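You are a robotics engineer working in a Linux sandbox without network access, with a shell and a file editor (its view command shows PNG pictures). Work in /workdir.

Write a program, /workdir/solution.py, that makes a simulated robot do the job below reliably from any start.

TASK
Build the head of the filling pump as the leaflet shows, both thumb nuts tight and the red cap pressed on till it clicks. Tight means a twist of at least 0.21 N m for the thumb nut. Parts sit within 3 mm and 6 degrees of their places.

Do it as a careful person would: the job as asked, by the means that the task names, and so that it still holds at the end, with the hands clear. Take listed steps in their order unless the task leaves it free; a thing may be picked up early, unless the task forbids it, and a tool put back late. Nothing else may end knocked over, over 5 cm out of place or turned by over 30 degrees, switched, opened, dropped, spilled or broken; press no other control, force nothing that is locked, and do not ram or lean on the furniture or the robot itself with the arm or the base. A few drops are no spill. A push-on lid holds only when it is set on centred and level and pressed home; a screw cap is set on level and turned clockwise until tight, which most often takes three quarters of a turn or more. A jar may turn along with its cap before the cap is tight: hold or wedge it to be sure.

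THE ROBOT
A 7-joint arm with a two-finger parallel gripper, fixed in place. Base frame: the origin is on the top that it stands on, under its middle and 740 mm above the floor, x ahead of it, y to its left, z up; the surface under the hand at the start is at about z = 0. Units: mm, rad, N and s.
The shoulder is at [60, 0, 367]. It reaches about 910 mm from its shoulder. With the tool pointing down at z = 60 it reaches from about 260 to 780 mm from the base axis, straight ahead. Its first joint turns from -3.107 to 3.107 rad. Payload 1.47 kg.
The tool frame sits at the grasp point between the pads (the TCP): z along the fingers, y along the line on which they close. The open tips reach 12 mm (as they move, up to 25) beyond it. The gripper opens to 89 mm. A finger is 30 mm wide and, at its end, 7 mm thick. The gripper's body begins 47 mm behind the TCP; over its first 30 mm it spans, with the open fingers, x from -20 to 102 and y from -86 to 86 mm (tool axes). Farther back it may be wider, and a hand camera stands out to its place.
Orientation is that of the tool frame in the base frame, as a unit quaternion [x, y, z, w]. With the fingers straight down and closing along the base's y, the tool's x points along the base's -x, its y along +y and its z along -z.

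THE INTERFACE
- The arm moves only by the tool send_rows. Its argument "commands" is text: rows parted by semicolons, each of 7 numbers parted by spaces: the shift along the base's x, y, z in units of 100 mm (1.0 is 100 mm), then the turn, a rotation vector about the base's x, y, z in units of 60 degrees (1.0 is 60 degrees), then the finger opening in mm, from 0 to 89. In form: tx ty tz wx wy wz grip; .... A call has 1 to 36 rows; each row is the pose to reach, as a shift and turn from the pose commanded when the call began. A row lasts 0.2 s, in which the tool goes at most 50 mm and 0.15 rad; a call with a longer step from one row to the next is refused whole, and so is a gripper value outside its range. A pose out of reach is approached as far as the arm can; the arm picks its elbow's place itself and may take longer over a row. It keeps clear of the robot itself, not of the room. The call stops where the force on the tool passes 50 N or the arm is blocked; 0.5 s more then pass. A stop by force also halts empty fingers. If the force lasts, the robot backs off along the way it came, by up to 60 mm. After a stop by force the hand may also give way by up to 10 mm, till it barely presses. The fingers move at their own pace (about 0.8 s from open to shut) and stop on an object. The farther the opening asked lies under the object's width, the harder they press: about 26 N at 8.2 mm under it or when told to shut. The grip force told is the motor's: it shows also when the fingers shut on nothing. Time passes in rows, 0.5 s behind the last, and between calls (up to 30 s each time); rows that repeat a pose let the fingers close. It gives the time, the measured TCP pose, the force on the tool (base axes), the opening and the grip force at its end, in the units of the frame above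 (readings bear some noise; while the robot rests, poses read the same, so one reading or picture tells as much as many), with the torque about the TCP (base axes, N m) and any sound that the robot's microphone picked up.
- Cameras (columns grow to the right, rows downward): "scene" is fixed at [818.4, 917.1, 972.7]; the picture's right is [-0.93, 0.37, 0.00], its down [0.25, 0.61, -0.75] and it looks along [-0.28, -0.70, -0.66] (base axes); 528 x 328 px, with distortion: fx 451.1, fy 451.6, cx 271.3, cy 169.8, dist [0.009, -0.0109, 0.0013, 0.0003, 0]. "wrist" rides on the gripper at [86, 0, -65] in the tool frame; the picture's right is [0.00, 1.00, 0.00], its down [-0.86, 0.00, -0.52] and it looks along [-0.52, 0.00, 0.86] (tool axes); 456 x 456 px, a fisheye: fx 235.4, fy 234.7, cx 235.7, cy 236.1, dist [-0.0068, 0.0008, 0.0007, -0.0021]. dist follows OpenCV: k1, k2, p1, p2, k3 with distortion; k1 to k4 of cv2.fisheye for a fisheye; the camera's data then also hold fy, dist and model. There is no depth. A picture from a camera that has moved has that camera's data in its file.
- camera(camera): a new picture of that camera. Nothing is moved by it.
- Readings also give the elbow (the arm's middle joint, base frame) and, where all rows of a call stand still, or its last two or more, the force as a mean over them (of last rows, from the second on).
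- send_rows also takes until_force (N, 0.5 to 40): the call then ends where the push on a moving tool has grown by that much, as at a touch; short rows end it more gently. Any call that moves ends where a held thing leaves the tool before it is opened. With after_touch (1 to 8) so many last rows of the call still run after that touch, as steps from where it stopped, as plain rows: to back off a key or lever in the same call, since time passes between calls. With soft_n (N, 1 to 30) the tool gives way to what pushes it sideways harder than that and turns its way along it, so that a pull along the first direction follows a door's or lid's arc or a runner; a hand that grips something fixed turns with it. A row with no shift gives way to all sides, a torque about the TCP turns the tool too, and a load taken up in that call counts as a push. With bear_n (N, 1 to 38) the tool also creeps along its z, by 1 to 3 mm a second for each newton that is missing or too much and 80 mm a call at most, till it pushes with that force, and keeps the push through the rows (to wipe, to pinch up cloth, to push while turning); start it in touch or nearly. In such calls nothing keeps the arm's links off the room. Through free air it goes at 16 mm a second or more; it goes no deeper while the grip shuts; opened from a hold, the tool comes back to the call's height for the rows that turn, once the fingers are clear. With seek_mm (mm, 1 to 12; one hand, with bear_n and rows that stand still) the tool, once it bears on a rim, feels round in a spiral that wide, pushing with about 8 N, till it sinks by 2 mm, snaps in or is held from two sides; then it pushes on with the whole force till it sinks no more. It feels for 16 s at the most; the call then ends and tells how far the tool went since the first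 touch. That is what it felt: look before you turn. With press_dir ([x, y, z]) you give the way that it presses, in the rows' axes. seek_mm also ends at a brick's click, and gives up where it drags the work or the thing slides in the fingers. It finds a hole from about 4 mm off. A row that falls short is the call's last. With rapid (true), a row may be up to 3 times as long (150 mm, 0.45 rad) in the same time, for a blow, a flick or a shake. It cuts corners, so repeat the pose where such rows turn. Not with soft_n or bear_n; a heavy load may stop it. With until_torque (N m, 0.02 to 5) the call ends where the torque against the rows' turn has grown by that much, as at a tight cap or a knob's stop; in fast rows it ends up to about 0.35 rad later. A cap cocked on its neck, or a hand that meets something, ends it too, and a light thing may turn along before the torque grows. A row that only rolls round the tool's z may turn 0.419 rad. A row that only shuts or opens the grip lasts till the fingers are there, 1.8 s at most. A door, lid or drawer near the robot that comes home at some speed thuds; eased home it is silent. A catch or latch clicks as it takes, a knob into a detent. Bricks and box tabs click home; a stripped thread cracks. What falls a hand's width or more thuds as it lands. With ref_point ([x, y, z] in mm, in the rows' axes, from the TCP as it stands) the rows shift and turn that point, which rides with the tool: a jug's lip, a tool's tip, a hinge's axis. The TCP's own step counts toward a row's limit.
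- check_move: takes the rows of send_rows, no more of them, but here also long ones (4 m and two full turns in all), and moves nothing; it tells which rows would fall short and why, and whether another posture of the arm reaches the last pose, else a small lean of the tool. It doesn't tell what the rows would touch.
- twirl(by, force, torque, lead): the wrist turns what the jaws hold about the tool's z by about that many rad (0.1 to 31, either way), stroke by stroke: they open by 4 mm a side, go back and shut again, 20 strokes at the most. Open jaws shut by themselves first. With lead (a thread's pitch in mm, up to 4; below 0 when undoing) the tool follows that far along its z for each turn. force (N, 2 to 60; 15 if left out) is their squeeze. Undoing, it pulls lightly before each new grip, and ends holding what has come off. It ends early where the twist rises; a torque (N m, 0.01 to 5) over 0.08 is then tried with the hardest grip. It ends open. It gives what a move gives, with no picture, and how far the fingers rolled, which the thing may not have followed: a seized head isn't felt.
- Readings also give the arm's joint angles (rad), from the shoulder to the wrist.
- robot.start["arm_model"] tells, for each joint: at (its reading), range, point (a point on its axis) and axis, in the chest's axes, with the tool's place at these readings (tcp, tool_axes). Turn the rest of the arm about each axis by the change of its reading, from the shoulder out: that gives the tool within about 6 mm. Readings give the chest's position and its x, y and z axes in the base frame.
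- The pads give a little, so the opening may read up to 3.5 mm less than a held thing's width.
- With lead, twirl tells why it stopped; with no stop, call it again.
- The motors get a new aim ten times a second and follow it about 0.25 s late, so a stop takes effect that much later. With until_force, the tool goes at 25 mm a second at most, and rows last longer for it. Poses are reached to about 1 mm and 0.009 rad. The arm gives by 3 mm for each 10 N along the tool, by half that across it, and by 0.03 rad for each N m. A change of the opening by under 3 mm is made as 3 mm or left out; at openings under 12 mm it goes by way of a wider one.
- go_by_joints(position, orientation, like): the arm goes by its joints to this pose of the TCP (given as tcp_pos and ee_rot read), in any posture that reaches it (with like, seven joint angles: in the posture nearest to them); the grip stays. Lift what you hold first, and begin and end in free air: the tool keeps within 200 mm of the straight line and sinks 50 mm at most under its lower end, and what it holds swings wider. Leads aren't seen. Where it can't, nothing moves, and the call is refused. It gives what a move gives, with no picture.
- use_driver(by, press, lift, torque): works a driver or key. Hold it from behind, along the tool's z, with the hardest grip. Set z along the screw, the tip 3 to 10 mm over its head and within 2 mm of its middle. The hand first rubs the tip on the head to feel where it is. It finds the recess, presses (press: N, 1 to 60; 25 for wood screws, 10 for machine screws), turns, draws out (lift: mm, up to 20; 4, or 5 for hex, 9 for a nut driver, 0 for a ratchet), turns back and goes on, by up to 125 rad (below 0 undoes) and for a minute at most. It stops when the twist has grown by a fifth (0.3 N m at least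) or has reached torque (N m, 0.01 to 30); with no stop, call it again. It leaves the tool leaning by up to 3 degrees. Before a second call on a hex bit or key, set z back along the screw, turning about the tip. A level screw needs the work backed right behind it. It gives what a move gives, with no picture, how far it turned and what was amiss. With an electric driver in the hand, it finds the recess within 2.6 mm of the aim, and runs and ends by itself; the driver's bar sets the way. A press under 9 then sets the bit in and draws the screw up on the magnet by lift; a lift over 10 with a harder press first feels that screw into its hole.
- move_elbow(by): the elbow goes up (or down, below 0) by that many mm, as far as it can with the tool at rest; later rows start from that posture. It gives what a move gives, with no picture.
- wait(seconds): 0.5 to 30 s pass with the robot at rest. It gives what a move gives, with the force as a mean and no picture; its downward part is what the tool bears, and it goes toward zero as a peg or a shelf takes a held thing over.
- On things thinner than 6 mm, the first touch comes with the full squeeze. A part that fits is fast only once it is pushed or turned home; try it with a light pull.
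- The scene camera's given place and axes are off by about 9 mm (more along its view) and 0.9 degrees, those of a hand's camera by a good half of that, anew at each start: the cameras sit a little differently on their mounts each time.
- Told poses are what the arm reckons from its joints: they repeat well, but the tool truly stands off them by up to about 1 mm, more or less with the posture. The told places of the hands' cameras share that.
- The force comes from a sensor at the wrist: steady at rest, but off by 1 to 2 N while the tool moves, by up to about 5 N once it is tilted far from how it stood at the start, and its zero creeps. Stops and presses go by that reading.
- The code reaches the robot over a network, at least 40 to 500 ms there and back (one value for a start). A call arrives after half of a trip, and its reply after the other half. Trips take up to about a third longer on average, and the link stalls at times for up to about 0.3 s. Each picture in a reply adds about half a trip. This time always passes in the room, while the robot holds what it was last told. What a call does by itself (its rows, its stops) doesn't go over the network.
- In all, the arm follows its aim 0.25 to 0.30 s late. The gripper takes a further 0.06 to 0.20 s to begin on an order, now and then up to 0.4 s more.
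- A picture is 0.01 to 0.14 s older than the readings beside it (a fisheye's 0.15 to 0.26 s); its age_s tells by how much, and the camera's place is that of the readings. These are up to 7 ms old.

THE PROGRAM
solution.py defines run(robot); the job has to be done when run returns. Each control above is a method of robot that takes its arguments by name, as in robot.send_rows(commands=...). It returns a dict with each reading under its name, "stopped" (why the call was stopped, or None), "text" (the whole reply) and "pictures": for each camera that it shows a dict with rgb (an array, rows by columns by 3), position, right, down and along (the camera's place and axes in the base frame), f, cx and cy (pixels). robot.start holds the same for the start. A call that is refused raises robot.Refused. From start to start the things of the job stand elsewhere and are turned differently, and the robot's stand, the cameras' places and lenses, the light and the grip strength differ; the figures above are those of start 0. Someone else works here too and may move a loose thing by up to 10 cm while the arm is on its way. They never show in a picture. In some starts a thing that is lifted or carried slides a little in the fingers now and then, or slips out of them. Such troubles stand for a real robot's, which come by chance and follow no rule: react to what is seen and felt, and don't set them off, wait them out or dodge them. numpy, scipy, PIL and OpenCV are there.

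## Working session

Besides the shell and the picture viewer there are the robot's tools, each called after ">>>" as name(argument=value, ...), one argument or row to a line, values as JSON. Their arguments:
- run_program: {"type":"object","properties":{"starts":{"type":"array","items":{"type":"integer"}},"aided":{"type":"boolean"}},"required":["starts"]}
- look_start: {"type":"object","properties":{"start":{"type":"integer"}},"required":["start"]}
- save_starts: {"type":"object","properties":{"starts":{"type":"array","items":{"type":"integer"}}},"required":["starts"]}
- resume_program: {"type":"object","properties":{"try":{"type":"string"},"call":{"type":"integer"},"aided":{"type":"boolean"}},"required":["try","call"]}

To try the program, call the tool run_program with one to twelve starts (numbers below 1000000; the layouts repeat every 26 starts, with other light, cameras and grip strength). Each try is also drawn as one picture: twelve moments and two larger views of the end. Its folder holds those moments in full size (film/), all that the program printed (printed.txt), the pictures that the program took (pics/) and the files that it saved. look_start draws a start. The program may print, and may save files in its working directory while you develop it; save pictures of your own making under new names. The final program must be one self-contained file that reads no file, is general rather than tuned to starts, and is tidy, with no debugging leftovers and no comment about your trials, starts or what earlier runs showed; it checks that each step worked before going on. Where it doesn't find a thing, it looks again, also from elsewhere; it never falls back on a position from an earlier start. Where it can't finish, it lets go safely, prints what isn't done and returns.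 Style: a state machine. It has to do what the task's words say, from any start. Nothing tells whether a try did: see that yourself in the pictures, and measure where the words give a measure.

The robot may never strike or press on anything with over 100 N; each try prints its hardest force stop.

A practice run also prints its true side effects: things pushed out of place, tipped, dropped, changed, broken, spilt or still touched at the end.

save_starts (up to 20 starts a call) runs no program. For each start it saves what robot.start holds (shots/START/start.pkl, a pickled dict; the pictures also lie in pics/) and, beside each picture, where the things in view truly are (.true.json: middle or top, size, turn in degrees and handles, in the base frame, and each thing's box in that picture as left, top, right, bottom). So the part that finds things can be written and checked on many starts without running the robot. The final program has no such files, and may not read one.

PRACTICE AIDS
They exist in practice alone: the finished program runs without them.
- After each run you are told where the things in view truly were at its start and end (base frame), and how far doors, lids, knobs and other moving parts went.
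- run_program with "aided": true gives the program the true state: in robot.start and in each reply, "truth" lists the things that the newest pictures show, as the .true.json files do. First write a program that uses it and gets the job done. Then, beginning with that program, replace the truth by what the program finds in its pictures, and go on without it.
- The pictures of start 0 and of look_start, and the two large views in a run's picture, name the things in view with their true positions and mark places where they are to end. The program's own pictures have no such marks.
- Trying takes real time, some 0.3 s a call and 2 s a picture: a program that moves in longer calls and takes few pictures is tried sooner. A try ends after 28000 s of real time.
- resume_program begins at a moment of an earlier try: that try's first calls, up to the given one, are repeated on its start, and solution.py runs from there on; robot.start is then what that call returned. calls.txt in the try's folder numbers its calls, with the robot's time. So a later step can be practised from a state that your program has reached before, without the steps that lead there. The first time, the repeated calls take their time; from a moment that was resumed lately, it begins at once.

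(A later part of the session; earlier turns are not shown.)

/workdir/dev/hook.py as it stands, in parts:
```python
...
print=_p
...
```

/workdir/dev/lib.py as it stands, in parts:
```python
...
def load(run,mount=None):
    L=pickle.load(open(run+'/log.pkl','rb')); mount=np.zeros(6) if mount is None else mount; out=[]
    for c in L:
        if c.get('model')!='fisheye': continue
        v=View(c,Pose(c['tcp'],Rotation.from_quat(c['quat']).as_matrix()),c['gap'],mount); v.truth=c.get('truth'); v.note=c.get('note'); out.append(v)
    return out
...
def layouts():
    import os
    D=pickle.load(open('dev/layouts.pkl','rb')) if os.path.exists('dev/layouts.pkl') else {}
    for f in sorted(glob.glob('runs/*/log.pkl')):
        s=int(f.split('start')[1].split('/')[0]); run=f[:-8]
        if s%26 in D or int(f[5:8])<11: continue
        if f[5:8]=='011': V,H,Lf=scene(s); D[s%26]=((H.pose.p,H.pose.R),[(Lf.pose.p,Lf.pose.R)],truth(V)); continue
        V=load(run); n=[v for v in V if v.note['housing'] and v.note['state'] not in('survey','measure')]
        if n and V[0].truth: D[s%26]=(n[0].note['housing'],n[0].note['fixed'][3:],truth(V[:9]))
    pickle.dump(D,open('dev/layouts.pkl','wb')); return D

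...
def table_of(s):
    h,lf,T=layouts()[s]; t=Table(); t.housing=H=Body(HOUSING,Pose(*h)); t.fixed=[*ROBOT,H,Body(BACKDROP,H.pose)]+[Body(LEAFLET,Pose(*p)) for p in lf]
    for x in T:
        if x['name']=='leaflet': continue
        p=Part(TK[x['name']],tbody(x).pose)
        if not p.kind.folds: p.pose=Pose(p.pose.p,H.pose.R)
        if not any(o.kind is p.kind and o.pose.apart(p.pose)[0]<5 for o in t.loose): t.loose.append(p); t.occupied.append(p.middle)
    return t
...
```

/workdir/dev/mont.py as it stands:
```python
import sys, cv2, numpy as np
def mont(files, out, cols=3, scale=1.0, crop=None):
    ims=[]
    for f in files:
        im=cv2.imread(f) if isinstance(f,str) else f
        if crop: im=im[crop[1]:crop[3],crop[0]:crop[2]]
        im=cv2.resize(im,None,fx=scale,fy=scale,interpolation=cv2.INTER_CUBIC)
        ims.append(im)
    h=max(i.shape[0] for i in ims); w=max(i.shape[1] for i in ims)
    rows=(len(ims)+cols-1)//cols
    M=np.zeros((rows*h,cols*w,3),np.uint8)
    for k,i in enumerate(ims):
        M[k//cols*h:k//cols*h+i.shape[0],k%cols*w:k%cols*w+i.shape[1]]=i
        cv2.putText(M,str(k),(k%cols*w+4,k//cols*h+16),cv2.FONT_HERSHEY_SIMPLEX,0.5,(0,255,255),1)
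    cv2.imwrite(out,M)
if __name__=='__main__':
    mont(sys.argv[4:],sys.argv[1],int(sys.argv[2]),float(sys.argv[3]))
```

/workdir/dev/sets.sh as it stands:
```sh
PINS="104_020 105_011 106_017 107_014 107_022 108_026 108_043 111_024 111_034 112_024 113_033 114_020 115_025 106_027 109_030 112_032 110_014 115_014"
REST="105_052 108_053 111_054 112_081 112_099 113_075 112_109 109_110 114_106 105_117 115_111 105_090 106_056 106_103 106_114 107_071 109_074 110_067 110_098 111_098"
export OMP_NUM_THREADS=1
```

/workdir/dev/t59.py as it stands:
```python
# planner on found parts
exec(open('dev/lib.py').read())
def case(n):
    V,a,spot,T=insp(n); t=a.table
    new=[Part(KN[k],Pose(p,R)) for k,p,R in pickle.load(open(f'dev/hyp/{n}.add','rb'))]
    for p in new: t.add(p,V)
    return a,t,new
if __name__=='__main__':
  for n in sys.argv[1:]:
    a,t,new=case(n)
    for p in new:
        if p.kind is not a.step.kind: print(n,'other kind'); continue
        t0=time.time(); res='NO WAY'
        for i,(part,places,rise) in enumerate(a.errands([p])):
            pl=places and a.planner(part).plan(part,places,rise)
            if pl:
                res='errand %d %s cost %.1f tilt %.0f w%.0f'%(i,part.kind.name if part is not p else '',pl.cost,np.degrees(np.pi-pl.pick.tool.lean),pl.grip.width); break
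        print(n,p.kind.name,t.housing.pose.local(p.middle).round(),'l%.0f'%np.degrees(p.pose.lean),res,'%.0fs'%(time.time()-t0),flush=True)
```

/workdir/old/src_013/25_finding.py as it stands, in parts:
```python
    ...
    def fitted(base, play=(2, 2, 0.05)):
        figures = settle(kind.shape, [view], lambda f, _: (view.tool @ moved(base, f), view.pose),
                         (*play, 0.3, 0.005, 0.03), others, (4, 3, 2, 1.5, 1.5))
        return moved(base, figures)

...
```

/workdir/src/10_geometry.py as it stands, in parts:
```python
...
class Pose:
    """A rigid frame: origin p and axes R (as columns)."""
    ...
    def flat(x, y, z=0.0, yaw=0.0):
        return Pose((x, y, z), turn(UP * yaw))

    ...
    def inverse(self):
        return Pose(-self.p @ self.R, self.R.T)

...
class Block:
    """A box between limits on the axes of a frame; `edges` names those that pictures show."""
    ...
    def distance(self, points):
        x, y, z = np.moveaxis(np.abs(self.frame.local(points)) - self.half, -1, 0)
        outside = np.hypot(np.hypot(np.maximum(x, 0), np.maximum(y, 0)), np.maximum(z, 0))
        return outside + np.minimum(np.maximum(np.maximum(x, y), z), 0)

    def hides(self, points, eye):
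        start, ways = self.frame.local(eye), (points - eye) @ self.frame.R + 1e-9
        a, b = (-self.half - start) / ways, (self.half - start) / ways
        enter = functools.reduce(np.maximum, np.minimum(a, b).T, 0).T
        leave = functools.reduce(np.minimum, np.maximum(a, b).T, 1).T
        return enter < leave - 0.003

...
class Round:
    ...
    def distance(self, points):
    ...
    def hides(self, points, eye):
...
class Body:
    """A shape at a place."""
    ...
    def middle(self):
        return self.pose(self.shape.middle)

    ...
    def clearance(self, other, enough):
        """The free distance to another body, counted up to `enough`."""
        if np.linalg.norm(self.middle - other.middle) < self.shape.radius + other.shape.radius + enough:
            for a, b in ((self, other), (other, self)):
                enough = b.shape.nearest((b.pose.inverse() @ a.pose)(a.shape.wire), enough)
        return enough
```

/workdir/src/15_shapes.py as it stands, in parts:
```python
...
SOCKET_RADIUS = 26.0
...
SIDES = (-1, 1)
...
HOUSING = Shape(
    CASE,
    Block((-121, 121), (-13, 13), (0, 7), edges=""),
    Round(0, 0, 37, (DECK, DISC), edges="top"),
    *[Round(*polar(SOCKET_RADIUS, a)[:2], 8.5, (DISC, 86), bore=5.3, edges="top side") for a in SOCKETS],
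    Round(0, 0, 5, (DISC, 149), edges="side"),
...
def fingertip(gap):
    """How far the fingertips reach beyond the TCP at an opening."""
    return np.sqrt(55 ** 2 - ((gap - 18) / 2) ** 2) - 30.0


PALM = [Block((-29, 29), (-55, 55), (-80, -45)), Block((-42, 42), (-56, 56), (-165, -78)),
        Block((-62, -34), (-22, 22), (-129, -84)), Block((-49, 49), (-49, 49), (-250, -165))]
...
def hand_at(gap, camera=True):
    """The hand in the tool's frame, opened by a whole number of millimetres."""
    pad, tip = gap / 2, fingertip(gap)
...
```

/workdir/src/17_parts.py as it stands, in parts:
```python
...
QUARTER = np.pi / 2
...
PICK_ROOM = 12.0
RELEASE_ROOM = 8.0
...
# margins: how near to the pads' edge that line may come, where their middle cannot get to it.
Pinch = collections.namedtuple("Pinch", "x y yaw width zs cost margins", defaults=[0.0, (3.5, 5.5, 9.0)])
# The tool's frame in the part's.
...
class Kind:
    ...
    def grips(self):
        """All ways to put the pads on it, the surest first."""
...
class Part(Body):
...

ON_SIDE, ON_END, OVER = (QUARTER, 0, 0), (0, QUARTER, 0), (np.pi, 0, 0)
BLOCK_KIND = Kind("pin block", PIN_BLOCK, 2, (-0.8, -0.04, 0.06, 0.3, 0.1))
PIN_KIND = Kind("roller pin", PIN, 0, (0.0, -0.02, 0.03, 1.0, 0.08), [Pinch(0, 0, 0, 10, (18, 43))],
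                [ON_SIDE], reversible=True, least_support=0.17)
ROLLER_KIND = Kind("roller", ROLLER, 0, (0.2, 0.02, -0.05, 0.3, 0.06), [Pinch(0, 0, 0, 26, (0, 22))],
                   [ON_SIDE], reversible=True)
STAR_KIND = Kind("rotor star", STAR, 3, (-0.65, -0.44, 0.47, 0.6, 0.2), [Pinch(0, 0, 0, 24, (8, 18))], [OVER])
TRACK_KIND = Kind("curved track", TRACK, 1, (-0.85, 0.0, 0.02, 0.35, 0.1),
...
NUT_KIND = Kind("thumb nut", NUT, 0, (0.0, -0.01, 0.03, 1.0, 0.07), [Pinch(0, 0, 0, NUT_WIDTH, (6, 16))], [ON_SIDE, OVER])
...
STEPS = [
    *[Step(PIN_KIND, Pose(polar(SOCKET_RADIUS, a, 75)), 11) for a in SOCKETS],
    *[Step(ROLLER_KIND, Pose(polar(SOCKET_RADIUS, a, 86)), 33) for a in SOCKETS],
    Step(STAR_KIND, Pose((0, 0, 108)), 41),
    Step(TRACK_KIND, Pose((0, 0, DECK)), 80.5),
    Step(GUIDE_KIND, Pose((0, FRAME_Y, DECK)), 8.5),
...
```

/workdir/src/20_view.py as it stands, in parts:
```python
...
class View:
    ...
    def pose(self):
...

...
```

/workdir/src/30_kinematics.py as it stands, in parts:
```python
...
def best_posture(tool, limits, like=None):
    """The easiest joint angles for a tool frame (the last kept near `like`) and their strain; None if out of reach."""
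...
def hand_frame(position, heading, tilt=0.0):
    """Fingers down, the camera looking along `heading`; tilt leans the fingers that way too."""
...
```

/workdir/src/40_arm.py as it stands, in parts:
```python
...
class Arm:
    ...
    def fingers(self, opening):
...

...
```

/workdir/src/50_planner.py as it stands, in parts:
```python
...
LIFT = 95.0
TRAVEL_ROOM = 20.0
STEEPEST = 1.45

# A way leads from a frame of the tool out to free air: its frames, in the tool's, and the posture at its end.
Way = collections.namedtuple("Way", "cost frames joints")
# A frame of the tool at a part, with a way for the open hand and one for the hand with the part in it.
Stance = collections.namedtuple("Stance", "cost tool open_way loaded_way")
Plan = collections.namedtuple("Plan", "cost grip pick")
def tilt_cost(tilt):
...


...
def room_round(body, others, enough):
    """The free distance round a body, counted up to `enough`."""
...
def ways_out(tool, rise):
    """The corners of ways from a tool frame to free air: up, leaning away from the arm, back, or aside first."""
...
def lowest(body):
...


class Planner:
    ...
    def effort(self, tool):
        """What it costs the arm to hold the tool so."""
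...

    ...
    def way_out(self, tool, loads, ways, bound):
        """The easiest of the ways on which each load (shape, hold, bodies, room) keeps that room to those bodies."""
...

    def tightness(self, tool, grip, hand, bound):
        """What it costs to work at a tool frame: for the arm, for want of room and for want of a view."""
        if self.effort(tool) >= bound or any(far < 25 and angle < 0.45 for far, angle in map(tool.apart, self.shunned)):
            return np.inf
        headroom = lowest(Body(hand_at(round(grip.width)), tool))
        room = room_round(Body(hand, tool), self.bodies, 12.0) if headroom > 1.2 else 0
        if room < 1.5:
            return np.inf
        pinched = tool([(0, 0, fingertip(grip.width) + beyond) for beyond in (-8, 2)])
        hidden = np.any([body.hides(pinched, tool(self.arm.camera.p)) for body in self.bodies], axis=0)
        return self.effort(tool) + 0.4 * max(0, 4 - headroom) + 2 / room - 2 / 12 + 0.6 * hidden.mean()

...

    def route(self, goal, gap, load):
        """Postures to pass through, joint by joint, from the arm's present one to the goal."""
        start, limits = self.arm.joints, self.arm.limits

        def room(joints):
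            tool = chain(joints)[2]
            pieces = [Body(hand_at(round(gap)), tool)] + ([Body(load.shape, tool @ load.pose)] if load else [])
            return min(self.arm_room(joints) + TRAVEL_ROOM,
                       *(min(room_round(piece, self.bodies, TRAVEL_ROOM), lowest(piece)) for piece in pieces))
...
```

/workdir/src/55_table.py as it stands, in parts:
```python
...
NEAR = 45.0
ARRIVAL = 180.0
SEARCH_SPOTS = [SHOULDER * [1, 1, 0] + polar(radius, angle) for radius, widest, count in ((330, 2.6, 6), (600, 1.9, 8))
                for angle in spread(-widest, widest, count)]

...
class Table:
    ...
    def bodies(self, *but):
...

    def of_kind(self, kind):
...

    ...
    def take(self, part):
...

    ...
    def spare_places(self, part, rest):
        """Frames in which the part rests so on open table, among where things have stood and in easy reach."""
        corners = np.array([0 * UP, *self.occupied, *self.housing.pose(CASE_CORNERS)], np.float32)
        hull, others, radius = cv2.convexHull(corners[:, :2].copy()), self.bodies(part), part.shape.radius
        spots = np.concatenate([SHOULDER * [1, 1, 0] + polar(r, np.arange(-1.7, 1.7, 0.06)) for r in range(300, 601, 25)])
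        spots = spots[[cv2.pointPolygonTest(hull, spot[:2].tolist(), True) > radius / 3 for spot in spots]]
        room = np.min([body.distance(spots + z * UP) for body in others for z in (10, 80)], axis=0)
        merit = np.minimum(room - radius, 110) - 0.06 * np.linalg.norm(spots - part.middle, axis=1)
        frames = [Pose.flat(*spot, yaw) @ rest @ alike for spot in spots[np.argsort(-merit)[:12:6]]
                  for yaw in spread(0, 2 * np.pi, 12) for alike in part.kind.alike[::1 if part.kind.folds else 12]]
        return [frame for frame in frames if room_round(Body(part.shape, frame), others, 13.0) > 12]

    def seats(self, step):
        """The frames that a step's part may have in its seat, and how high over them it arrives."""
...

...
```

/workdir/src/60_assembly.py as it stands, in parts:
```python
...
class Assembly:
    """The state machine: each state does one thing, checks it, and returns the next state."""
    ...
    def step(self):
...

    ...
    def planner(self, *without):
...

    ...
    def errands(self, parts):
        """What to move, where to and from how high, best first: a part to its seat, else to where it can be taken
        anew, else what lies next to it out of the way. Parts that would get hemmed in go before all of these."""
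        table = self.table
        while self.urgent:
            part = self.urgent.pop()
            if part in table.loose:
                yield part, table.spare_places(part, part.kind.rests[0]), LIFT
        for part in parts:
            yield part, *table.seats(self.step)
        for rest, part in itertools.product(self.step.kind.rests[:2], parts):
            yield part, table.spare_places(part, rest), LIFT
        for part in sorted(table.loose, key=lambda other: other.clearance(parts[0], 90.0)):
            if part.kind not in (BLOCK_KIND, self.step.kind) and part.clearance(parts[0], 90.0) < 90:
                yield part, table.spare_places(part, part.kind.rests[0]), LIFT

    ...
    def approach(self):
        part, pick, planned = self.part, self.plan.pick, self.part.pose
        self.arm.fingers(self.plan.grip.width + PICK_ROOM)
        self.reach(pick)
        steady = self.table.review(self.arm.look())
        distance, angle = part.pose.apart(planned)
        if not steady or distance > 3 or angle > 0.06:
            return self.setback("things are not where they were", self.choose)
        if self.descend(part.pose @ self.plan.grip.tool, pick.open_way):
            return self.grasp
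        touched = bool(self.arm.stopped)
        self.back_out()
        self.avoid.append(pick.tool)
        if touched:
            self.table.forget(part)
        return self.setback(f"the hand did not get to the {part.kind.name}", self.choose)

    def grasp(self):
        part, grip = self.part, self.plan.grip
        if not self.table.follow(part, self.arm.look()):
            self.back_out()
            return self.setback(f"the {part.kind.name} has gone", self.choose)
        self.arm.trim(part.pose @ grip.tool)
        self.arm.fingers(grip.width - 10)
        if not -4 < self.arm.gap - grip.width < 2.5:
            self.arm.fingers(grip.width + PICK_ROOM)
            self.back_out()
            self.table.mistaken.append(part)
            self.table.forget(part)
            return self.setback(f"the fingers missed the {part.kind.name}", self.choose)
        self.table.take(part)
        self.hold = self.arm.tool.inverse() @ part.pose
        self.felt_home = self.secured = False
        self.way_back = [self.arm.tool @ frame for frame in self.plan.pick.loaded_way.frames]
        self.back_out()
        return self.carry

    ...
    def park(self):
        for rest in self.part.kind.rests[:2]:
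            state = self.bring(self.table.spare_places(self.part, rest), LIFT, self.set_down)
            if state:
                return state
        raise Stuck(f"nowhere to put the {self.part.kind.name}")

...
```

```bash
cd /workdir && python - <<'EOF'
p='src/50_planner.py'; s=open(p).read()
a=s.index('    def tightness('); b=s.index('    def route(')
s=s[:a]+'''    def tightness(self, tool, grip, hand):
        """What it costs to work at a tool frame: for the arm, for want of room and for want of a view."""
        headroom = lowest(Body(hand_at(round(grip.width)), tool))
        room = room_round(Body(hand, tool), self.bodies, 12.0) if headroom > 1.2 else 0
        if room < 1.5 or any(far < 25 and angle < 0.45 for far, angle in map(tool.apart, self.shunned)):
            return np.inf
        pinched = tool([(0, 0, fingertip(grip.width) + beyond) for beyond in (-8, 2)])
        hidden = np.any([body.hides(pinched, tool(self.arm.camera.p)) for body in self.bodies], axis=0)
        return self.effort(tool) + 0.4 * max(0, 4 - headroom) + 2 / room - 2 / 12 + 0.6 * hidden.mean()

    def options(self, grip, places, opening, bound):
        """The tool's best frames, with their costs, for the grip on a part in one of these frames."""
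        hand = hand_at(round(opening))
        tools = [tool for place in places if tilt_cost(np.pi - (tool := place @ grip.tool).lean) < bound]
        tips = np.array([tool(fingertip_corners(round(opening))) for tool in tools]).reshape(-1, 8, 3)
        room = np.min([tips[..., 2], *(body.distance(tips) for body in self.bodies if body.shape is HOUSING)], axis=0)
        costs = [(self.tightness(tool, grip, hand), tool) for tool, free in zip(tools, room.min(1))
                 if free > 1.2 and self.effort(tool) < bound]
        return sorted((pair for pair in costs if pair[0] < bound), key=lambda pair: pair[0])[:5]

    def stance(self, grip, options, opening, part, rise, bound):
        """The first of these options that has ways in and out; with `part` given, to pick that up."""
        hand = hand_at(round(opening))
        for cost, tool in options:
            ways = list(itertools.islice(ways_out(tool, rise), None if part else 1))
            way = loaded = self.way_out(tool, [(hand, Pose(), self.bodies + [part] * bool(part), 1.2)], ways, bound - cost)
            if way and part:
                others = [body for body in self.bodies if part.clearance(body, 0.0) > -4]
                loads = [(hand_at(round(grip.width)), Pose(), self.bodies, 1.2),
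                         (part.shape, tool.inverse() @ part.pose, others, room_round(part, others, 2.0) - 0.5)]
                loaded = self.way_out(tool, loads, ways, bound - cost - way.cost)
            if loaded:
                return Stance(cost + way.cost + loaded.cost, tool, opening, way, loaded)
        return None

    def put(self, grip, places, rise, bound=np.inf):
        opening = grip.width + RELEASE_ROOM
        return self.stance(grip, self.options(grip, places, opening, bound), opening, None, rise, bound)

    def plan(self, part, places, rise, rivals=25):
        """The best grip by which to pick the part up and bring it to one of the places, of the first and some rivals."""
        kind, best, attempts = part.kind, None, 30
        starts = [part.pose @ alike for alike in kind.alike]
        pointing = np.array([grip.tool.R[:, 2] for grip in kind.grips])
        floors = np.array([grip.cost for grip in kind.grips])
        for frames in (starts, places):
            downward = (-pointing @ np.array([frame.R[2] for frame in frames]).T).max(1)
            floors += tilt_cost(np.arccos(np.clip(downward, -1, 1)))
        floors = (floors[:, None] + [0, NARROW_COST]).ravel()
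        for index in np.argsort(floors, kind="stable"):
            grip, bound = kind.grips[index // 2], best.cost - 0.1 if best else HIGHEST_COST
            if floors[index] >= bound or best and rivals <= 0 or attempts <= 0:
                break
            opening, cost = grip.width + (PICK_ROOM, NARROW_ROOM)[index % 2], grip.cost + NARROW_COST * (index % 2)
            options = self.options(grip, starts, opening, bound - cost)
            put = options and self.put(grip, places, rise, bound - cost - options[0][0])
            pick = put and self.stance(grip, options, opening, part, LIFT, bound - cost - put.cost)
            rivals, attempts = rivals - bool(best), attempts - bool(put)
            if pick:
                best = Plan(cost + pick.cost + put.cost, grip, pick)
        return best

'''+s[b:]
s=s.replace('''Stance = collections.namedtuple("Stance", "cost tool open_way loaded_way")''','''Stance = collections.namedtuple("Stance", "cost tool opening open_way loaded_way")''')
s=s.replace("STEEPEST = 1.45\n","STEEPEST = 1.45\nNARROW_ROOM = 6.0\nNARROW_COST = 2.0\nHIGHEST_COST = 12.0\n")
open(p,'w').write(s)

p='src/15_shapes.py'; s=open(p).read()
s=s.replace('''PALM = [Block((-29, 29), (-55, 55), (-80, -45)),''','''def fingertip_corners(gap):
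    return [(x, y * s, fingertip(gap)) for x in (-15.5, 15.5) for y in (gap / 2, gap / 2 + 7) for s in SIDES]


PALM = [Block((-23, 23), (-55, 55), (-75, -46)), Block((-29, 29), (-55, 55), (-80, -73)),''')
open(p,'w').write(s)

p='src/17_parts.py'; s=open(p).read()
s=s.replace('''[Pinch(0, 0, 0, 10, (18, 43))],
                [ON_SIDE], reversible=True, least_support=0.17)''','''
                [Pinch(0, 0, 0, 10, (18, 43)), Pinch(0, 0, 0, 10, (31, 43), 0.5, ())],
                [ON_SIDE], reversible=True, least_support=0.17)''').replace("0.08), \n","0.08),\n")
s=s.replace('''[Pinch(0, 0, 0, 24, (8, 18))], [OVER])''','''
                 [Pinch(0, 0, 0, 24, (8, 18)), Pinch(0, -SOCKET_RADIUS, 0, 19.2, (0, 8), 2.0)], [TIPPING, OVER])''').replace("0.2), \n","0.2),\n")
s=s.replace('''ON_SIDE, ON_END, OVER = (QUARTER, 0, 0), (0, QUARTER, 0), (np.pi, 0, 0)''','''ON_SIDE, ON_END, OVER, TIPPING = (QUARTER, 0, 0), (0, QUARTER, 0), (np.pi, 0, 0), (-1.15, 0, 0)''')
open(p,'w').write(s)

p='src/60_assembly.py'; s=open(p).read()
s=s.replace("self.arm.fingers(self.plan.grip.width + PICK_ROOM)","self.arm.fingers(pick.opening)")
s=s.replace("self.arm.fingers(grip.width + PICK_ROOM)","self.arm.fingers(self.plan.pick.opening)")
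open(p,'w').write(s)
EOF
grep -n "PALM" -A3 src/15_shapes.py | head -8; . dev/sets.sh; (timeout 280 python dev/t59.py 106_017 107_014 107_022 111_024 111_034 112_024 113_033 114_020 115_025 > /tmp/a.txt 2>&1 &) ; timeout 280 python dev/t59.py $REST 110_070 109_080 105_126 115_114 105_096 > /tmp/b.txt 2>&1; sleep 60; cat /tmp/a.txt /tmp/b.txt
```

```text
59:PALM = [Block((-23, 23), (-55, 55), (-75, -46)), Block((-29, 29), (-55, 55), (-80, -73)), Block((-42, 42), (-56, 56), (-165, -78)),
60-        Block((-62, -34), (-22, 22), (-129, -84)), Block((-49, 49), (-49, 49), (-250, -165))]
61-CAMERA = [Block((70, 118), (-21, 21), (-111, -62)), Block((37, 104), (-16, 16), (-144, -91))]
62-
--
71:    return Shape(*fingers, *PALM, *CAMERA * camera)
106_017 roller pin [-35.  48.  75.] l90 errand 0  cost 5.1 tilt 10 w10 1s
107_014 roller pin [-268.  -17.    5.] l90 errand 0  cost 4.9 tilt 10 w10 1s
107_022 roller pin [-53.  14.  75.] l90 NO WAY 5s
111_024 roller pin [-37.  53.  75.] l90 errand 0  cost 4.9 tilt 10 w10 1s
111_034 roller pin [-83.   1.  75.] l90 NO WAY 5s
112_024 roller pin [-32.  63.  75.] l90 errand 0  cost 4.5 tilt 10 w10 1s
113_033 roller pin [-193.   95.   32.] l21 errand 0  cost 0.9 tilt 21 w10 2s
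114_020 roller pin [ 24. -37.  75.] l90 NO WAY 5s
115_025 roller pin [15. -6. 86.] l75 NO WAY 10s
105_052 roller [-375.  152.   13.] l90 errand 0  cost 3.5 tilt 30 w26 1s
111_054 roller [  1. -29. 125.] l21 errand 0  cost 1.4 tilt 11 w26 4s
112_081 roller [-444. -103.   13.] l90 errand 0  cost 3.2 tilt 30 w26 1s
112_099 roller [ -25. -329.   13.] l90 errand 0  cost 3.5 tilt 30 w26 1s
113_075 roller [129. 100.  13.] l90 errand 0  cost 3.5 tilt 30 w26 1s
109_110 thumb nut [-66.  -3. 153.] l29 errand 0  cost 1.8 tilt 20 w28 4s
114_106 thumb nut [ 48. -16. 148.] l90 errand 0  cost 4.3 tilt 20 w28 3s
105_117 thumb nut [185. -24.   8.] l180 NO WAY 4s
115_111 thumb nut [  94. -188.    8.] l180 NO WAY 4s
105_090 tube guide [ -94. -157.    9.] l90 errand 2  cost 1.6 tilt 10 w70 3s
106_103 red cap [-41.   4. 145.] l90 NO WAY 28s
106_114 red cap [ -5.  14. 152.] l26 errand 0  cost 2.0 tilt 26 w22 5s
109_074 rotor star [ 65. -58.  79.] l180 errand 2  cost 6.3 tilt 80 w24 1s
110_067 tube guide [ -47. -148.   21.] l180 NO WAY 1s
110_098 red cap [457. 185.  11.] l90 errand 0  cost 5.0 tilt 20 w22 1s
111_098 roller [-291. -172.   11.] l0 errand 0  cost 0.9 tilt 0 w26 2s
110_070 tube guide [ -47. -149.   21.] l180 NO WAY 1s
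109_080 rotor star [ 64. -57.  79.] l180 errand 2  cost 6.3 tilt 80 w24 0s
105_126 thumb nut [185. -24.   8.] l180 NO WAY 4s
115_114 thumb nut [  96. -188.    8.] l180 NO WAY 4s
105_096 tube guide [-329.   42.    9.] l90 errand 1  cost 4.3 tilt 30 w70 3s
```

```bash
cd /workdir && python - <<'EOF'
p='src/15_shapes.py'; s=open(p).read()
s=s.replace('''PALM = [Block((-23, 23), (-55, 55), (-75, -46)), Block((-29, 29), (-55, 55), (-80, -73)), Block((-42, 42), (-56, 56), (-165, -78)),''','''PALM = [Block((-23, 23), (-55, 55), (-78, -46)), Block((-42, 42), (-56, 56), (-165, -76)),''')
open(p,'w').write(s)
EOF
cat > dev/t60.py <<'EOF'
exec(open('dev/t59.py').read().split("if __name__")[0])
n=sys.argv[1]; a,t,new=case(n); p=new[0]; kind=p.kind; P=a.planner(p)
starts=[p.pose@x for x in kind.alike]
print(len(kind.grips),'grips')
places={i:t.spare_places(p,r) for i,r in enumerate(kind.rests[:2])}
print({i:len(x) for i,x in places.items()})
for g in kind.grips:
    o=P.options(g,starts,g.width+int(sys.argv[2]),12)
    if o and (len(sys.argv)<4 or abs(np.degrees(np.pi-g.tool.lean)-float(sys.argv[3]))<16):
        pick=P.stance(g,o,g.width+int(sys.argv[2]),p,LIFT,12)
        T=[x@g.tool for x in places[1]]; k=min(np.pi-x.lean for x in T); T=[x for x in T if np.pi-x.lean<k+0.01]
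        h=hand_at(round(g.width+8))
        print('w',g.width,'pitch %.0f'%np.degrees(np.pi-g.tool.lean),'gc %.1f'%g.cost,'tight %.1f'%o[0][0],'pick',pick and '%.1f'%pick.cost,'| put tilt %.0f'%np.degrees(k),'low %.1f'%max(lowest(Body(h,x)) for x in T),'eff %.1f'%min(P.effort(x) for x in T),'opts',len(P.options(g,places[1],g.width+8,12)),bool(P.put(g,places[1],LIFT,12)))
EOF
export OMP_NUM_THREADS=1; timeout 500 python dev/t60.py 115_114 12 140| head -30;  timeout 500 python dev/t60.py 110_070 12 140| head -30; timeout 500 python dev/t60.py 106_103 12 | head
```

```text
221 grips
{0: 48, 1: 48}
w 28.5 pitch 150 gc 2.1 tight 1.2 pick 1.2 | put tilt 60 low -8.4 eff 1.5 opts 0 False
w 28.5 pitch 150 gc 2.1 tight 1.4 pick 1.5 | put tilt 60 low -54.0 eff 1.3 opts 0 False
w 28.5 pitch 140 gc 2.5 tight 1.5 pick 1.5 | put tilt 50 low -5.3 eff 1.1 opts 0 False
w 28.5 pitch 140 gc 2.5 tight 1.7 pick 1.7 | put tilt 50 low -28.3 eff 0.9 opts 0 False
1032 grips
{0: 48, 1: 48}
504 grips
{0: 48, 1: 48}
```

```bash
cd /workdir && sed -i 's/defaults=\[0.0, (3.5, 5.5, 9.0)\]/defaults=[0.0, (1.0, 3.5, 5.5, 9.0)]/' src/17_parts.py && cat > dev/t63.py <<'EOF'
# synthetic recovery chains: kind index, rest index, count
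exec(open('dev/lib.py').read())
def stage(s,idx):
    a=Assembly(_Rb); a.table=t=table_of(s); home=None
    for st in STEPS[:idx+1]:
        p=t.of_kind(st.kind)[0]; t.take(p); home=p.middle
        if len(t.fitted)<idx: p.pose=t.housing.pose@st.seat; t.fitted.append(p)
    return a,t,home
def chain_of(a,t,p):
    log=[]
    for _ in range(5):
        for part,places,rise in a.errands([p]):
            pl=places and a.planner(part).plan(part,places,rise)
            if pl: break
        else: return log+['NO WAY']
        part.pose=pl.pick.tool@pl.grip.tool.inverse(); P=a.planner(part)
        tag='%s%.1f/%.0f'%('' if part is p else part.kind.name[-4:]+':',pl.cost,np.degrees(np.pi-pl.pick.tool.lean))
        if part is p and P.put(pl.grip,*t.seats(a.step)): return log+[tag,'ok']
        for r in part.kind.rests[:2]:
            put=P.put(pl.grip,t.spare_places(part,r),LIFT)
            if put: break
        else: return log+[tag,'NO PARK']
        part.pose=put.tool@pl.grip.tool.inverse(); log.append(tag+'>l%.0f'%np.degrees(part.pose.lean))
        if part.kind is STAR_KIND: part.pose=Pose.flat(*part.middle[:2],0,1.0)
    return log+['LOOP']
if __name__=='__main__':
  rng=np.random.default_rng(1)
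  for spec in sys.argv[2:]:
    idx,ri=map(int,spec.split(':')); kind=STEPS[idx].kind; res=[]; t0=time.time()
    while len(res)<int(sys.argv[1]):
        s=int(rng.integers(26))
        try: a,t,home=stage(s,idx)
        except IndexError: continue
        c=home+rng.uniform(0,0.8)*(t.housing.pose.p-home)+rng.normal(0,50,3)
        p=Part(kind,Pose.flat(*c[:2],0,rng.uniform(0,7))@kind.rests[ri])
        if room_round(p,t.bodies(),1.0)<0.5 or t.housing.distance(p.middle)<0: continue
        t.loose.append(p); r=np.linalg.norm(p.middle[:2]-(60,0)); rm=room_round(p,t.bodies(p),99); L=chain_of(a,t,p); res.append(L[-1]=='ok')
        if L[-1]!='ok' or len(res)<3: print('  ',s,'r%.0f room %.0f'%(r,rm),*L,flush=True)
    print(kind.name,ri,'%d/%d'%(sum(res),len(res)),'%.0fs each'%((time.time()-t0)/len(res)),flush=True)
EOF
export OMP_NUM_THREADS=1; (timeout 570 python dev/t63.py 14 0:1 4:1 6:2 7:1 8:1 > /tmp/a.txt 2>&1 &) ; timeout 570 python dev/t63.py 14 8:2 10:1 10:2 12:1 12:2 8:3 > /tmp/b.txt 2>&1; cat /tmp/a.txt /tmp/b.txt
```

```text
   12 r178 room 37 NO WAY
   12 r520 room 31 5.7/10 ok
   8 r542 room 8 NO WAY
roller pin 1 12/14 2s each
   3 r481 room 9 4.0/30 ok
   14 r326 room 37 3.4/30 ok
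roller 1 14/14 1s each
   12 r357 room 13 6.5/40>l66 1.7/10 ok
   12 r371 room 91 NO WAY
   14 r555 room 62 NO WAY
   12 r357 room 60 NO WAY
   3 r690 room 90 NO WAY
rotor star 2 10/14 1s each
   18 r310 room 26 4.5/82>l0 1.1/0 ok
   11 r229 room 22 4.4/82>l0 1.1/0 ok
   15 r175 room 46 NO WAY
   16 r188 room 12 NO WAY
   11 r279 room 42 NO WAY
   21 r127 room 6  nut:2.1/20>l0 NO WAY
curved track 1 10/14 3s each
   8 r582 room 57 4.2/30>l0 0.9/0 ok
   4 r346 room 45 4.6/20 ok
   21 r383 room 12 1.5/10>l90 1.5/10>l90 1.5/10>l90 1.5/10>l90 1.5/10>l90 LOOP
tube guide 1 13/14 2s each
   13 r326 room 10 5.3/60>l90 4.2/30>l0 1.7/10 ok
   21 r422 room 29 NO WAY
   12 r194 room 33 NO WAY
   18 r357 room 12 NO WAY
   21 r420 room 12 5.2/60>l90 1.5/10>l90 1.5/10>l90 1.5/10>l90 1.5/10>l90 LOOP
   25 r604 room 99 NO WAY
tube guide 2 9/14 4s each
   21 r221 room 44 1.9/18>l90 4.2/20 ok
   4 r416 room 99 4.2/20 ok
   10 r366 room 3 NO WAY
thumb nut 1 13/14 2s each
   14 r169 room 42 NO WAY
   17 r291 room 56 NO WAY
   25 r341 room 99 NO WAY
   5 r178 room 62 NO WAY
   6 r350 room 17 NO WAY
   4 r270 room 33  cap:0.9/0>l0 NO WAY
   12 r571 room 99 NO WAY
   12 r437 room 89 NO WAY
   12 r652 room 99 NO WAY
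   4 r297 room 35  cap:0.9/0>l0 NO WAY
   23 r268 room 52 NO WAY
   6 r370 room 43 NO WAY
   7 r189 room 65 NO WAY
   14 r176 room 27 NO WAY
thumb nut 2 0/14 4s each
   12 r397 room 91 4.9/20 ok
   11 r230 room 99 6.0/10 ok
red cap 1 14/14 2s each
   16 r225 room 99 5.5/30>l90 5.5/20 ok
   2 r407 room 25 5.6/30>l90 5.4/20 ok
red cap 2 14/14 5s each
   9 r340 room 89 4.8/30>l0 1.4/10 ok
   21 r469 room 99 2.4/40>l0 1.0/0 ok
   9 r276 room 99 NO WAY
   14 r200 room 28 NO WAY
   24 r144 room 41 NO WAY
tube guide 3 11/14 2s each
```

```bash
cd /workdir && export OMP_NUM_THREADS=1; timeout 500 python dev/t60.py 115_114 12 125| head -30; python - <<'EOF'
exec(open('dev/lib.py').read())
for g in NUT_KIND.grips:
    p=np.degrees(np.pi-g.tool.lean)
    if 105<p<135:
        c=g.tool(fingertip_corners(round(g.width)))
        print('%.0f'%p,'%.1f'%g.cost,'low %.1f'%(16-c[:,2].max()),'u',c[[0,4],1].round(1),'cam',(g.tool.R[2,0]).round(1))
EOF
```

```text
294 grips
{0: 48, 1: 48}
w 28.5 pitch 140 gc 1.9 tight 1.5 pick 1.5 | put tilt 50 low -7.8 eff 1.1 opts 0 False
w 28.5 pitch 140 gc 1.9 tight 1.7 pick 1.7 | put tilt 50 low -30.8 eff 0.9 opts 0 False
w 28.5 pitch 130 gc 2.0 tight 2.1 pick 2.1 | put tilt 40 low -3.9 eff 0.6 opts 0 False
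w 28.5 pitch 120 gc 2.1 tight 2.5 pick 2.5 | put tilt 30 low 0.5 eff 0.3 opts 0 False
w 28.5 pitch 140 gc 2.5 tight 1.5 pick 1.5 | put tilt 50 low -5.3 eff 1.1 opts 0 False
w 28.5 pitch 140 gc 2.5 tight 1.7 pick 1.7 | put tilt 50 low -28.3 eff 0.9 opts 0 False
130 1.3 low -2.4 u [18.6 -1.3] cam 0.8
130 1.3 low -2.4 u [  1.3 -18.6] cam -0.8
120 1.3 low -2.4 u [14.3 -1.2] cam 0.9
120 1.3 low -2.4 u [  1.2 -14.3] cam -0.9
110 1.5 low -2.5 u [ 9.5 -1.1] cam 0.9
110 1.5 low -2.5 u [ 1.1 -9.5] cam -0.9
130 1.6 low -2.4 u [16.1 -3.8] cam 0.8
130 1.6 low -2.4 u [  3.8 -16.1] cam -0.8
110 1.6 low -2.5 u [ 9.2 -1.4] cam 0.9
110 1.6 low -2.5 u [ 1.4 -9.2] cam -0.9
130 2.0 low 1.6 u [18.6 -1.3] cam 0.8
130 2.0 low 1.6 u [  1.3 -18.6] cam -0.8
120 2.1 low 1.6 u [14.3 -1.2] cam 0.9
120 2.1 low 1.6 u [  1.2 -14.3] cam -0.9
120 2.2 low -2.4 u [11.8 -3.7] cam 0.9
120 2.2 low -2.4 u [  3.7 -11.8] cam -0.9
130 2.3 low -2.4 u [14.1 -5.8] cam 0.8
130 2.3 low -2.4 u [  5.8 -14.1] cam -0.8
```

```bash
cd /workdir && export OMP_NUM_THREADS=1; python - <<'EOF'
exec(open('dev/lib.py').read())
a=Assembly(_Rb); L=a.arm.limits
for tilt in (-30,30,45,60,80):
    print('tilt',tilt,'(fingers lean along heading; + = camera on top) headings 0..180')
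    for r in (180,250,320,400,480,560,640,720):
        print('  r',r,*['%4.1f'%min(9.9,best_posture(hand_frame((60+r,0,25),np.radians(h),np.radians(tilt)),L)[1]) for h in range(0,181,15)])
EOF
```

```text
tilt -30 (fingers lean along heading; + = camera on top) headings 0..180
  r 180  0.4  0.4  0.3  0.3  0.4  0.6  2.8  0.8  0.9  1.5  1.7  9.9  9.9
  r 250  0.5  0.4  0.3  0.3  0.4  0.5  0.7  9.9  0.4  0.4  0.5  0.6  0.7
  r 320  0.6  0.4  0.3  0.3  0.3  0.4  0.5  0.9  0.5  0.2  0.1  0.0  0.0
  r 400  0.7  0.4  0.3  0.3  0.3  0.3  0.4  0.6  9.9  0.3  0.1  0.0  0.0
  r 480  0.9  0.5  0.3  0.3  0.3  0.3  0.3  0.5  0.6  0.5  0.2  0.0  0.0
  r 560  1.5  0.6  0.2  0.2  0.2  0.2  0.3  0.3  0.4  0.5  0.2  0.1  0.0
  r 640  9.9  9.9  9.9  9.9  0.2  0.2  0.2  0.3  0.3  0.3  0.3  0.1  0.0
  r 720  9.9  9.9  9.9  9.9  9.9  9.9  9.9  0.2  0.2  0.2  0.2  0.1  0.0
tilt 30 (fingers lean along heading; + = camera on top) headings 0..180
  r 180  9.9  9.9  1.8  1.5  1.0  0.8  0.6  0.3  0.2  0.1  0.0  0.0  0.0
  r 250  2.1  0.9  0.7  0.6  0.5  9.9  0.5  0.2  0.1  0.1  0.0  0.0  0.0
  r 320  0.6  0.3  0.3  0.4  0.6  0.6  0.3  0.2  0.1  0.1  0.0  0.0  0.0
  r 400  0.4  0.3  0.3  0.5  0.9  0.4  0.3  0.1  0.1  0.0  0.0  0.0  0.0
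  r 480  0.3  0.3  0.4  0.7  0.5  0.3  0.2  0.1  0.1  0.0  0.0  0.0  0.0
  r 560  0.3  0.3  0.4  0.5  0.4  0.2  0.2  0.1  0.1  0.0  0.0  0.0  0.0
  r 640  0.3  0.3  0.4  0.3  0.3  0.2  0.1  0.1  0.1  9.9  9.9  9.9  9.9
  r 720  0.3  0.3  0.3  0.2  0.2  0.2  9.9  9.9  9.9  9.9  9.9  9.9  9.9
tilt 45 (fingers lean along heading; + = camera on top) headings 0..180
  r 180  9.9  9.9  1.2  0.7  9.9  0.5  0.3  0.2  0.1  0.0  0.0  0.0  0.0
  r 250  9.9  9.9  0.4  0.5  9.9  0.5  0.3  0.2  0.1  0.1  0.0  0.0  0.0
  r 320  2.5  0.3  0.3  0.6  9.9  0.5  0.3  0.2  0.1  0.0  0.0  0.0  0.0
  r 400  0.5  0.3  0.4  0.7  9.9  0.5  0.3  0.2  0.1  0.0  0.0  0.0  0.0
  r 480  0.4  0.3  0.4  1.5  0.8  0.4  0.3  0.2  0.1  0.0  0.0  0.0  0.0
  r 560  0.4  0.4  0.6  0.9  0.6  0.4  0.2  0.1  0.1  0.1  9.9  9.9  9.9
  r 640  0.3  0.4  0.7  0.8  0.5  0.3  0.2  9.9  9.9  9.9  9.9  9.9  9.9
  r 720  0.3  0.5  0.8  0.5  0.3  0.2  9.9  9.9  9.9  9.9  9.9  9.9  9.9
tilt 60 (fingers lean along heading; + = camera on top) headings 0..180
  r 180  9.9  1.0  9.9  9.9  0.5  0.3  0.2  0.1  0.1  0.0  0.0  0.0  0.0
  r 250  9.9  9.9  0.6  9.9  0.6  0.4  0.2  0.1  0.1  0.0  0.0  0.0  0.0
  r 320  9.9  9.9  0.5  0.7  9.9  0.4  0.3  0.2  0.1  0.0  0.0  0.0  0.0
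  r 400  9.9  0.7  0.4  0.8  9.9  0.5  0.3  0.2  0.1  0.1  0.0  0.0  0.0
  r 480  0.6  0.3  0.5  2.7  2.0  0.5  0.3  0.2  0.1  0.1  9.9  9.9  9.9
  r 560  0.4  0.4  0.7  0.8  0.7  0.4  0.3  0.2  9.9  9.9  9.9  9.9  9.9
  r 640  0.4  0.5  0.5  0.8  0.6  0.4  0.3  9.9  9.9  9.9  9.9  9.9  9.9
  r 720  0.4  0.4  0.6  0.9  0.5  9.9  9.9  9.9  9.9  9.9  9.9  9.9  9.9
tilt 80 (fingers lean along heading; + = camera on top) headings 0..180
  r 180  0.2  0.3  0.3  0.3  0.2  0.2  0.1  0.1  0.1  0.0  0.0  0.0  0.0
  r 250  9.9  9.9  9.9  0.5  0.4  0.3  0.2  0.1  0.1  0.0  0.0  0.0  0.0
  r 320  9.9  9.9  1.8  9.9  0.5  0.3  0.2  0.2  0.1  0.1  0.0  0.0  0.0
  r 400  9.9  9.9  0.7  2.3  0.6  0.4  0.3  0.2  0.1  0.1  0.0  9.9  9.9
  r 480  9.9  1.7  0.6  3.1  0.7  0.5  0.3  0.2  0.2  9.9  9.9  9.9  9.9
  r 560  1.5  0.5  1.1  1.5  0.8  0.5  0.3  9.9  9.9  9.9  9.9  9.9  9.9
  r 640  0.5  0.5  0.5  1.1  0.8  0.5  9.9  9.9  9.9  9.9  9.9  9.9  9.9
  r 720  0.6  0.4  9.9  1.3  0.7  9.9  9.9  9.9  9.9  9.9  9.9  9.9  9.9
```

```bash
cd /workdir && python - <<'EOF'
p='src/55_table.py'; s=open(p).read()
s=s.replace('''        frames = [Pose.flat(*spot, yaw) @ rest @ alike for spot in spots[np.argsort(-merit)[:12:6]]
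''','''        chosen = []
        for spot in spots[np.argsort(-merit)]:
            if len(chosen) < 3 and all(np.linalg.norm(spot - other) > 70 for other in chosen):
                chosen.append(spot)
        frames = [Pose.flat(*spot[:2], SHORT_DROP * (rest.lean > 0), yaw) @ rest @ alike for spot in chosen
''')
s=s.replace("ARRIVAL = 180.0\n","ARRIVAL = 180.0\nSHORT_DROP = 5.0\n")
open(p,'w').write(s)
EOF
export OMP_NUM_THREADS=1; (timeout 570 python dev/t63.py 14 0:1 4:1 6:2 7:1 8:1 > /tmp/a.txt 2>&1 &) ; timeout 570 python dev/t63.py 14 8:2 10:1 10:2 12:1 12:2 8:3 > /tmp/b.txt 2>&1; cat /tmp/a.txt /tmp/b.txt
```

```text
Traceback (most recent call last):
  File "/workdir/dev/t63.py", line 32, in <module>
    try: a,t,home=stage(s,idx)
                  ~~~~~^^^^^^^
  File "/workdir/dev/t63.py", line 4, in stage
    a=Assembly(_Rb); a.table=t=table_of(s); home=None
                               ~~~~~~~~^^^
  File "<string>", line 69, in table_of
  File "<string>", line 47, in layouts
EOFError: Ran out of input
   13 r326 room 10 3.8/30>l90 2.9/20>l0 1.7/10 ok
   21 r422 room 29 NO WAY
   12 r194 room 33 NO WAY
   18 r357 room 12 NO WAY
tube guide 2 11/14 4s each
   21 r221 room 44 1.9/18>l90 3.6/30 ok
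   4 r416 room 99 4.2/20 ok
   10 r366 room 3 NO WAY
thumb nut 1 13/14 1s each
   14 r169 room 42 5.0/60>l90 5.2/20 ok
   17 r291 room 56 4.9/60>l90 4.3/30 ok
   7 r189 room 65 NO WAY
thumb nut 2 13/14 2s each
   12 r397 room 91 4.9/20 ok
   11 r230 room 99 6.0/10 ok
red cap 1 14/14 2s each
   16 r225 room 99 3.9/60>l90 6.4/30 ok
   2 r407 room 25 3.9/60>l90 4.9/30 ok
red cap 2 14/14 4s each
   9 r340 room 89 4.8/30>l0 1.4/10 ok
   21 r469 room 99 2.4/40>l0 1.0/0 ok
   9 r276 room 99 NO WAY
   14 r200 room 28 NO WAY
   24 r144 room 41 NO WAY
tube guide 3 11/14 2s each
```

```bash
cd /workdir && python - <<'EOF'
p='dev/lib.py'; s=open(p).read()
s=s.replace("""    D=pickle.load(open('dev/layouts.pkl','rb')) if os.path.exists('dev/layouts.pkl') else {}
""","""    D=pickle.load(open('dev/layouts.pkl','rb')) if os.path.exists('dev/layouts.pkl') else {}
    if len(D)==26: return D
""")
open(p,'w').write(s)
p='src/55_table.py'; s=open(p).read()
s=s.replace('''        chosen = []
        for spot in spots[np.argsort(-merit)]:
            if len(chosen) < 3 and all(np.linalg.norm(spot - other) > 70 for other in chosen):
                chosen.append(spot)
        frames = [Pose.flat(*spot[:2], SHORT_DROP * (rest.lean > 0), yaw) @ rest @ alike for spot in chosen
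''','''        chosen = [part.middle]
        for spot in spots[np.argsort(-merit)]:
            if len(chosen) < 4 and all(np.linalg.norm(spot - other) > 60 for other in chosen):
                chosen.append(spot)
        frames = [Pose.flat(*spot[:2], SHORT_DROP * (rest.lean > 0), yaw) @ rest @ alike for spot in chosen[1:]
''')
open(p,'w').write(s)
p='src/60_assembly.py'; s=open(p).read()
s=s.replace("self.step.kind.rests[:2], parts","self.step.kind.rests, parts").replace("in self.part.kind.rests[:2]:","in self.part.kind.rests:")
open(p,'w').write(s)
p='dev/t63.py'; s=open(p).read()
s=s.replace("rests[:2]","rests").replace("if part.kind is STAR_KIND: part","if part.kind is STAR_KIND and part.pose.lean<1.4: part")
open(p,'w').write(s)
EOF
export OMP_NUM_THREADS=1; python -c "
exec(open('dev/lib.py').read()); print(len(layouts()))"; (timeout 570 python dev/t63.py 14 0:1 4:1 6:2 7:1 8:1 > /tmp/a.txt 2>&1 &) ; timeout 570 python dev/t63.py 14 8:2 10:1 10:2 12:1 12:2 8:3 > /tmp/b.txt 2>&1; cat /tmp/a.txt /tmp/b.txt
```

```text
26
   12 r178 room 37 NO WAY
   12 r520 room 31 5.7/10 ok
   8 r542 room 8 NO WAY
roller pin 1 12/14 3s each
   3 r481 room 9 4.0/30 ok
   14 r326 room 37 3.4/30 ok
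roller 1 14/14 1s each
   12 r357 room 13 3.3/0>l180 2.4/0>l180 2.4/0>l180 2.4/0>l180 2.4/0>l180 LOOP
   12 r371 room 91 3.3/0>l180 2.4/0>l180 6.5/40>l66 1.8/10 ok
   12 r372 room 35 3.3/0>l180 2.4/0>l180 2.4/0>l180 2.4/0>l180 2.4/0>l180 LOOP
rotor star 2 12/14 5s each
   18 r310 room 26 4.6/82>l0 1.1/0 ok
   11 r229 room 22 4.6/82>l0 1.2/0 ok
   15 r175 room 46 NO WAY
   16 r188 room 12 NO WAY
   11 r279 room 42 NO WAY
   21 r127 room 6  nut:2.1/20>l0 NO WAY
curved track 1 10/14 4s each
   8 r582 room 57 4.3/30>l0 0.9/0 ok
   4 r346 room 45 4.6/20 ok
tube guide 1 14/14 3s each
   13 r326 room 10 3.8/30>l90 3.0/20>l0 1.7/10 ok
   21 r422 room 29 0.6/0>l180 4.3/40>l90 5.7/10 ok
   12 r194 room 33 NO WAY
tube guide 2 13/14 4s each
   21 r221 room 44 1.9/18>l90 4.8/20 ok
   4 r416 room 99 4.2/20 ok
   10 r366 room 3 NO WAY
thumb nut 1 13/14 2s each
   14 r169 room 42 5.0/60>l90 5.2/20 ok
   17 r291 room 56 4.9/60>l90 4.3/30 ok
thumb nut 2 14/14 3s each
   12 r397 room 91 4.9/20 ok
   11 r230 room 99 6.0/10 ok
red cap 1 14/14 2s each
   16 r225 room 99 3.9/60>l90 6.4/30 ok
   2 r407 room 25 3.9/60>l90 7.0/30 ok
red cap 2 14/14 4s each
   9 r340 room 89 4.8/30>l0 1.4/10 ok
   21 r469 room 99 2.6/40>l0 1.0/0 ok
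   24 r144 room 41 NO WAY
tube guide 3 13/14 2s each
```

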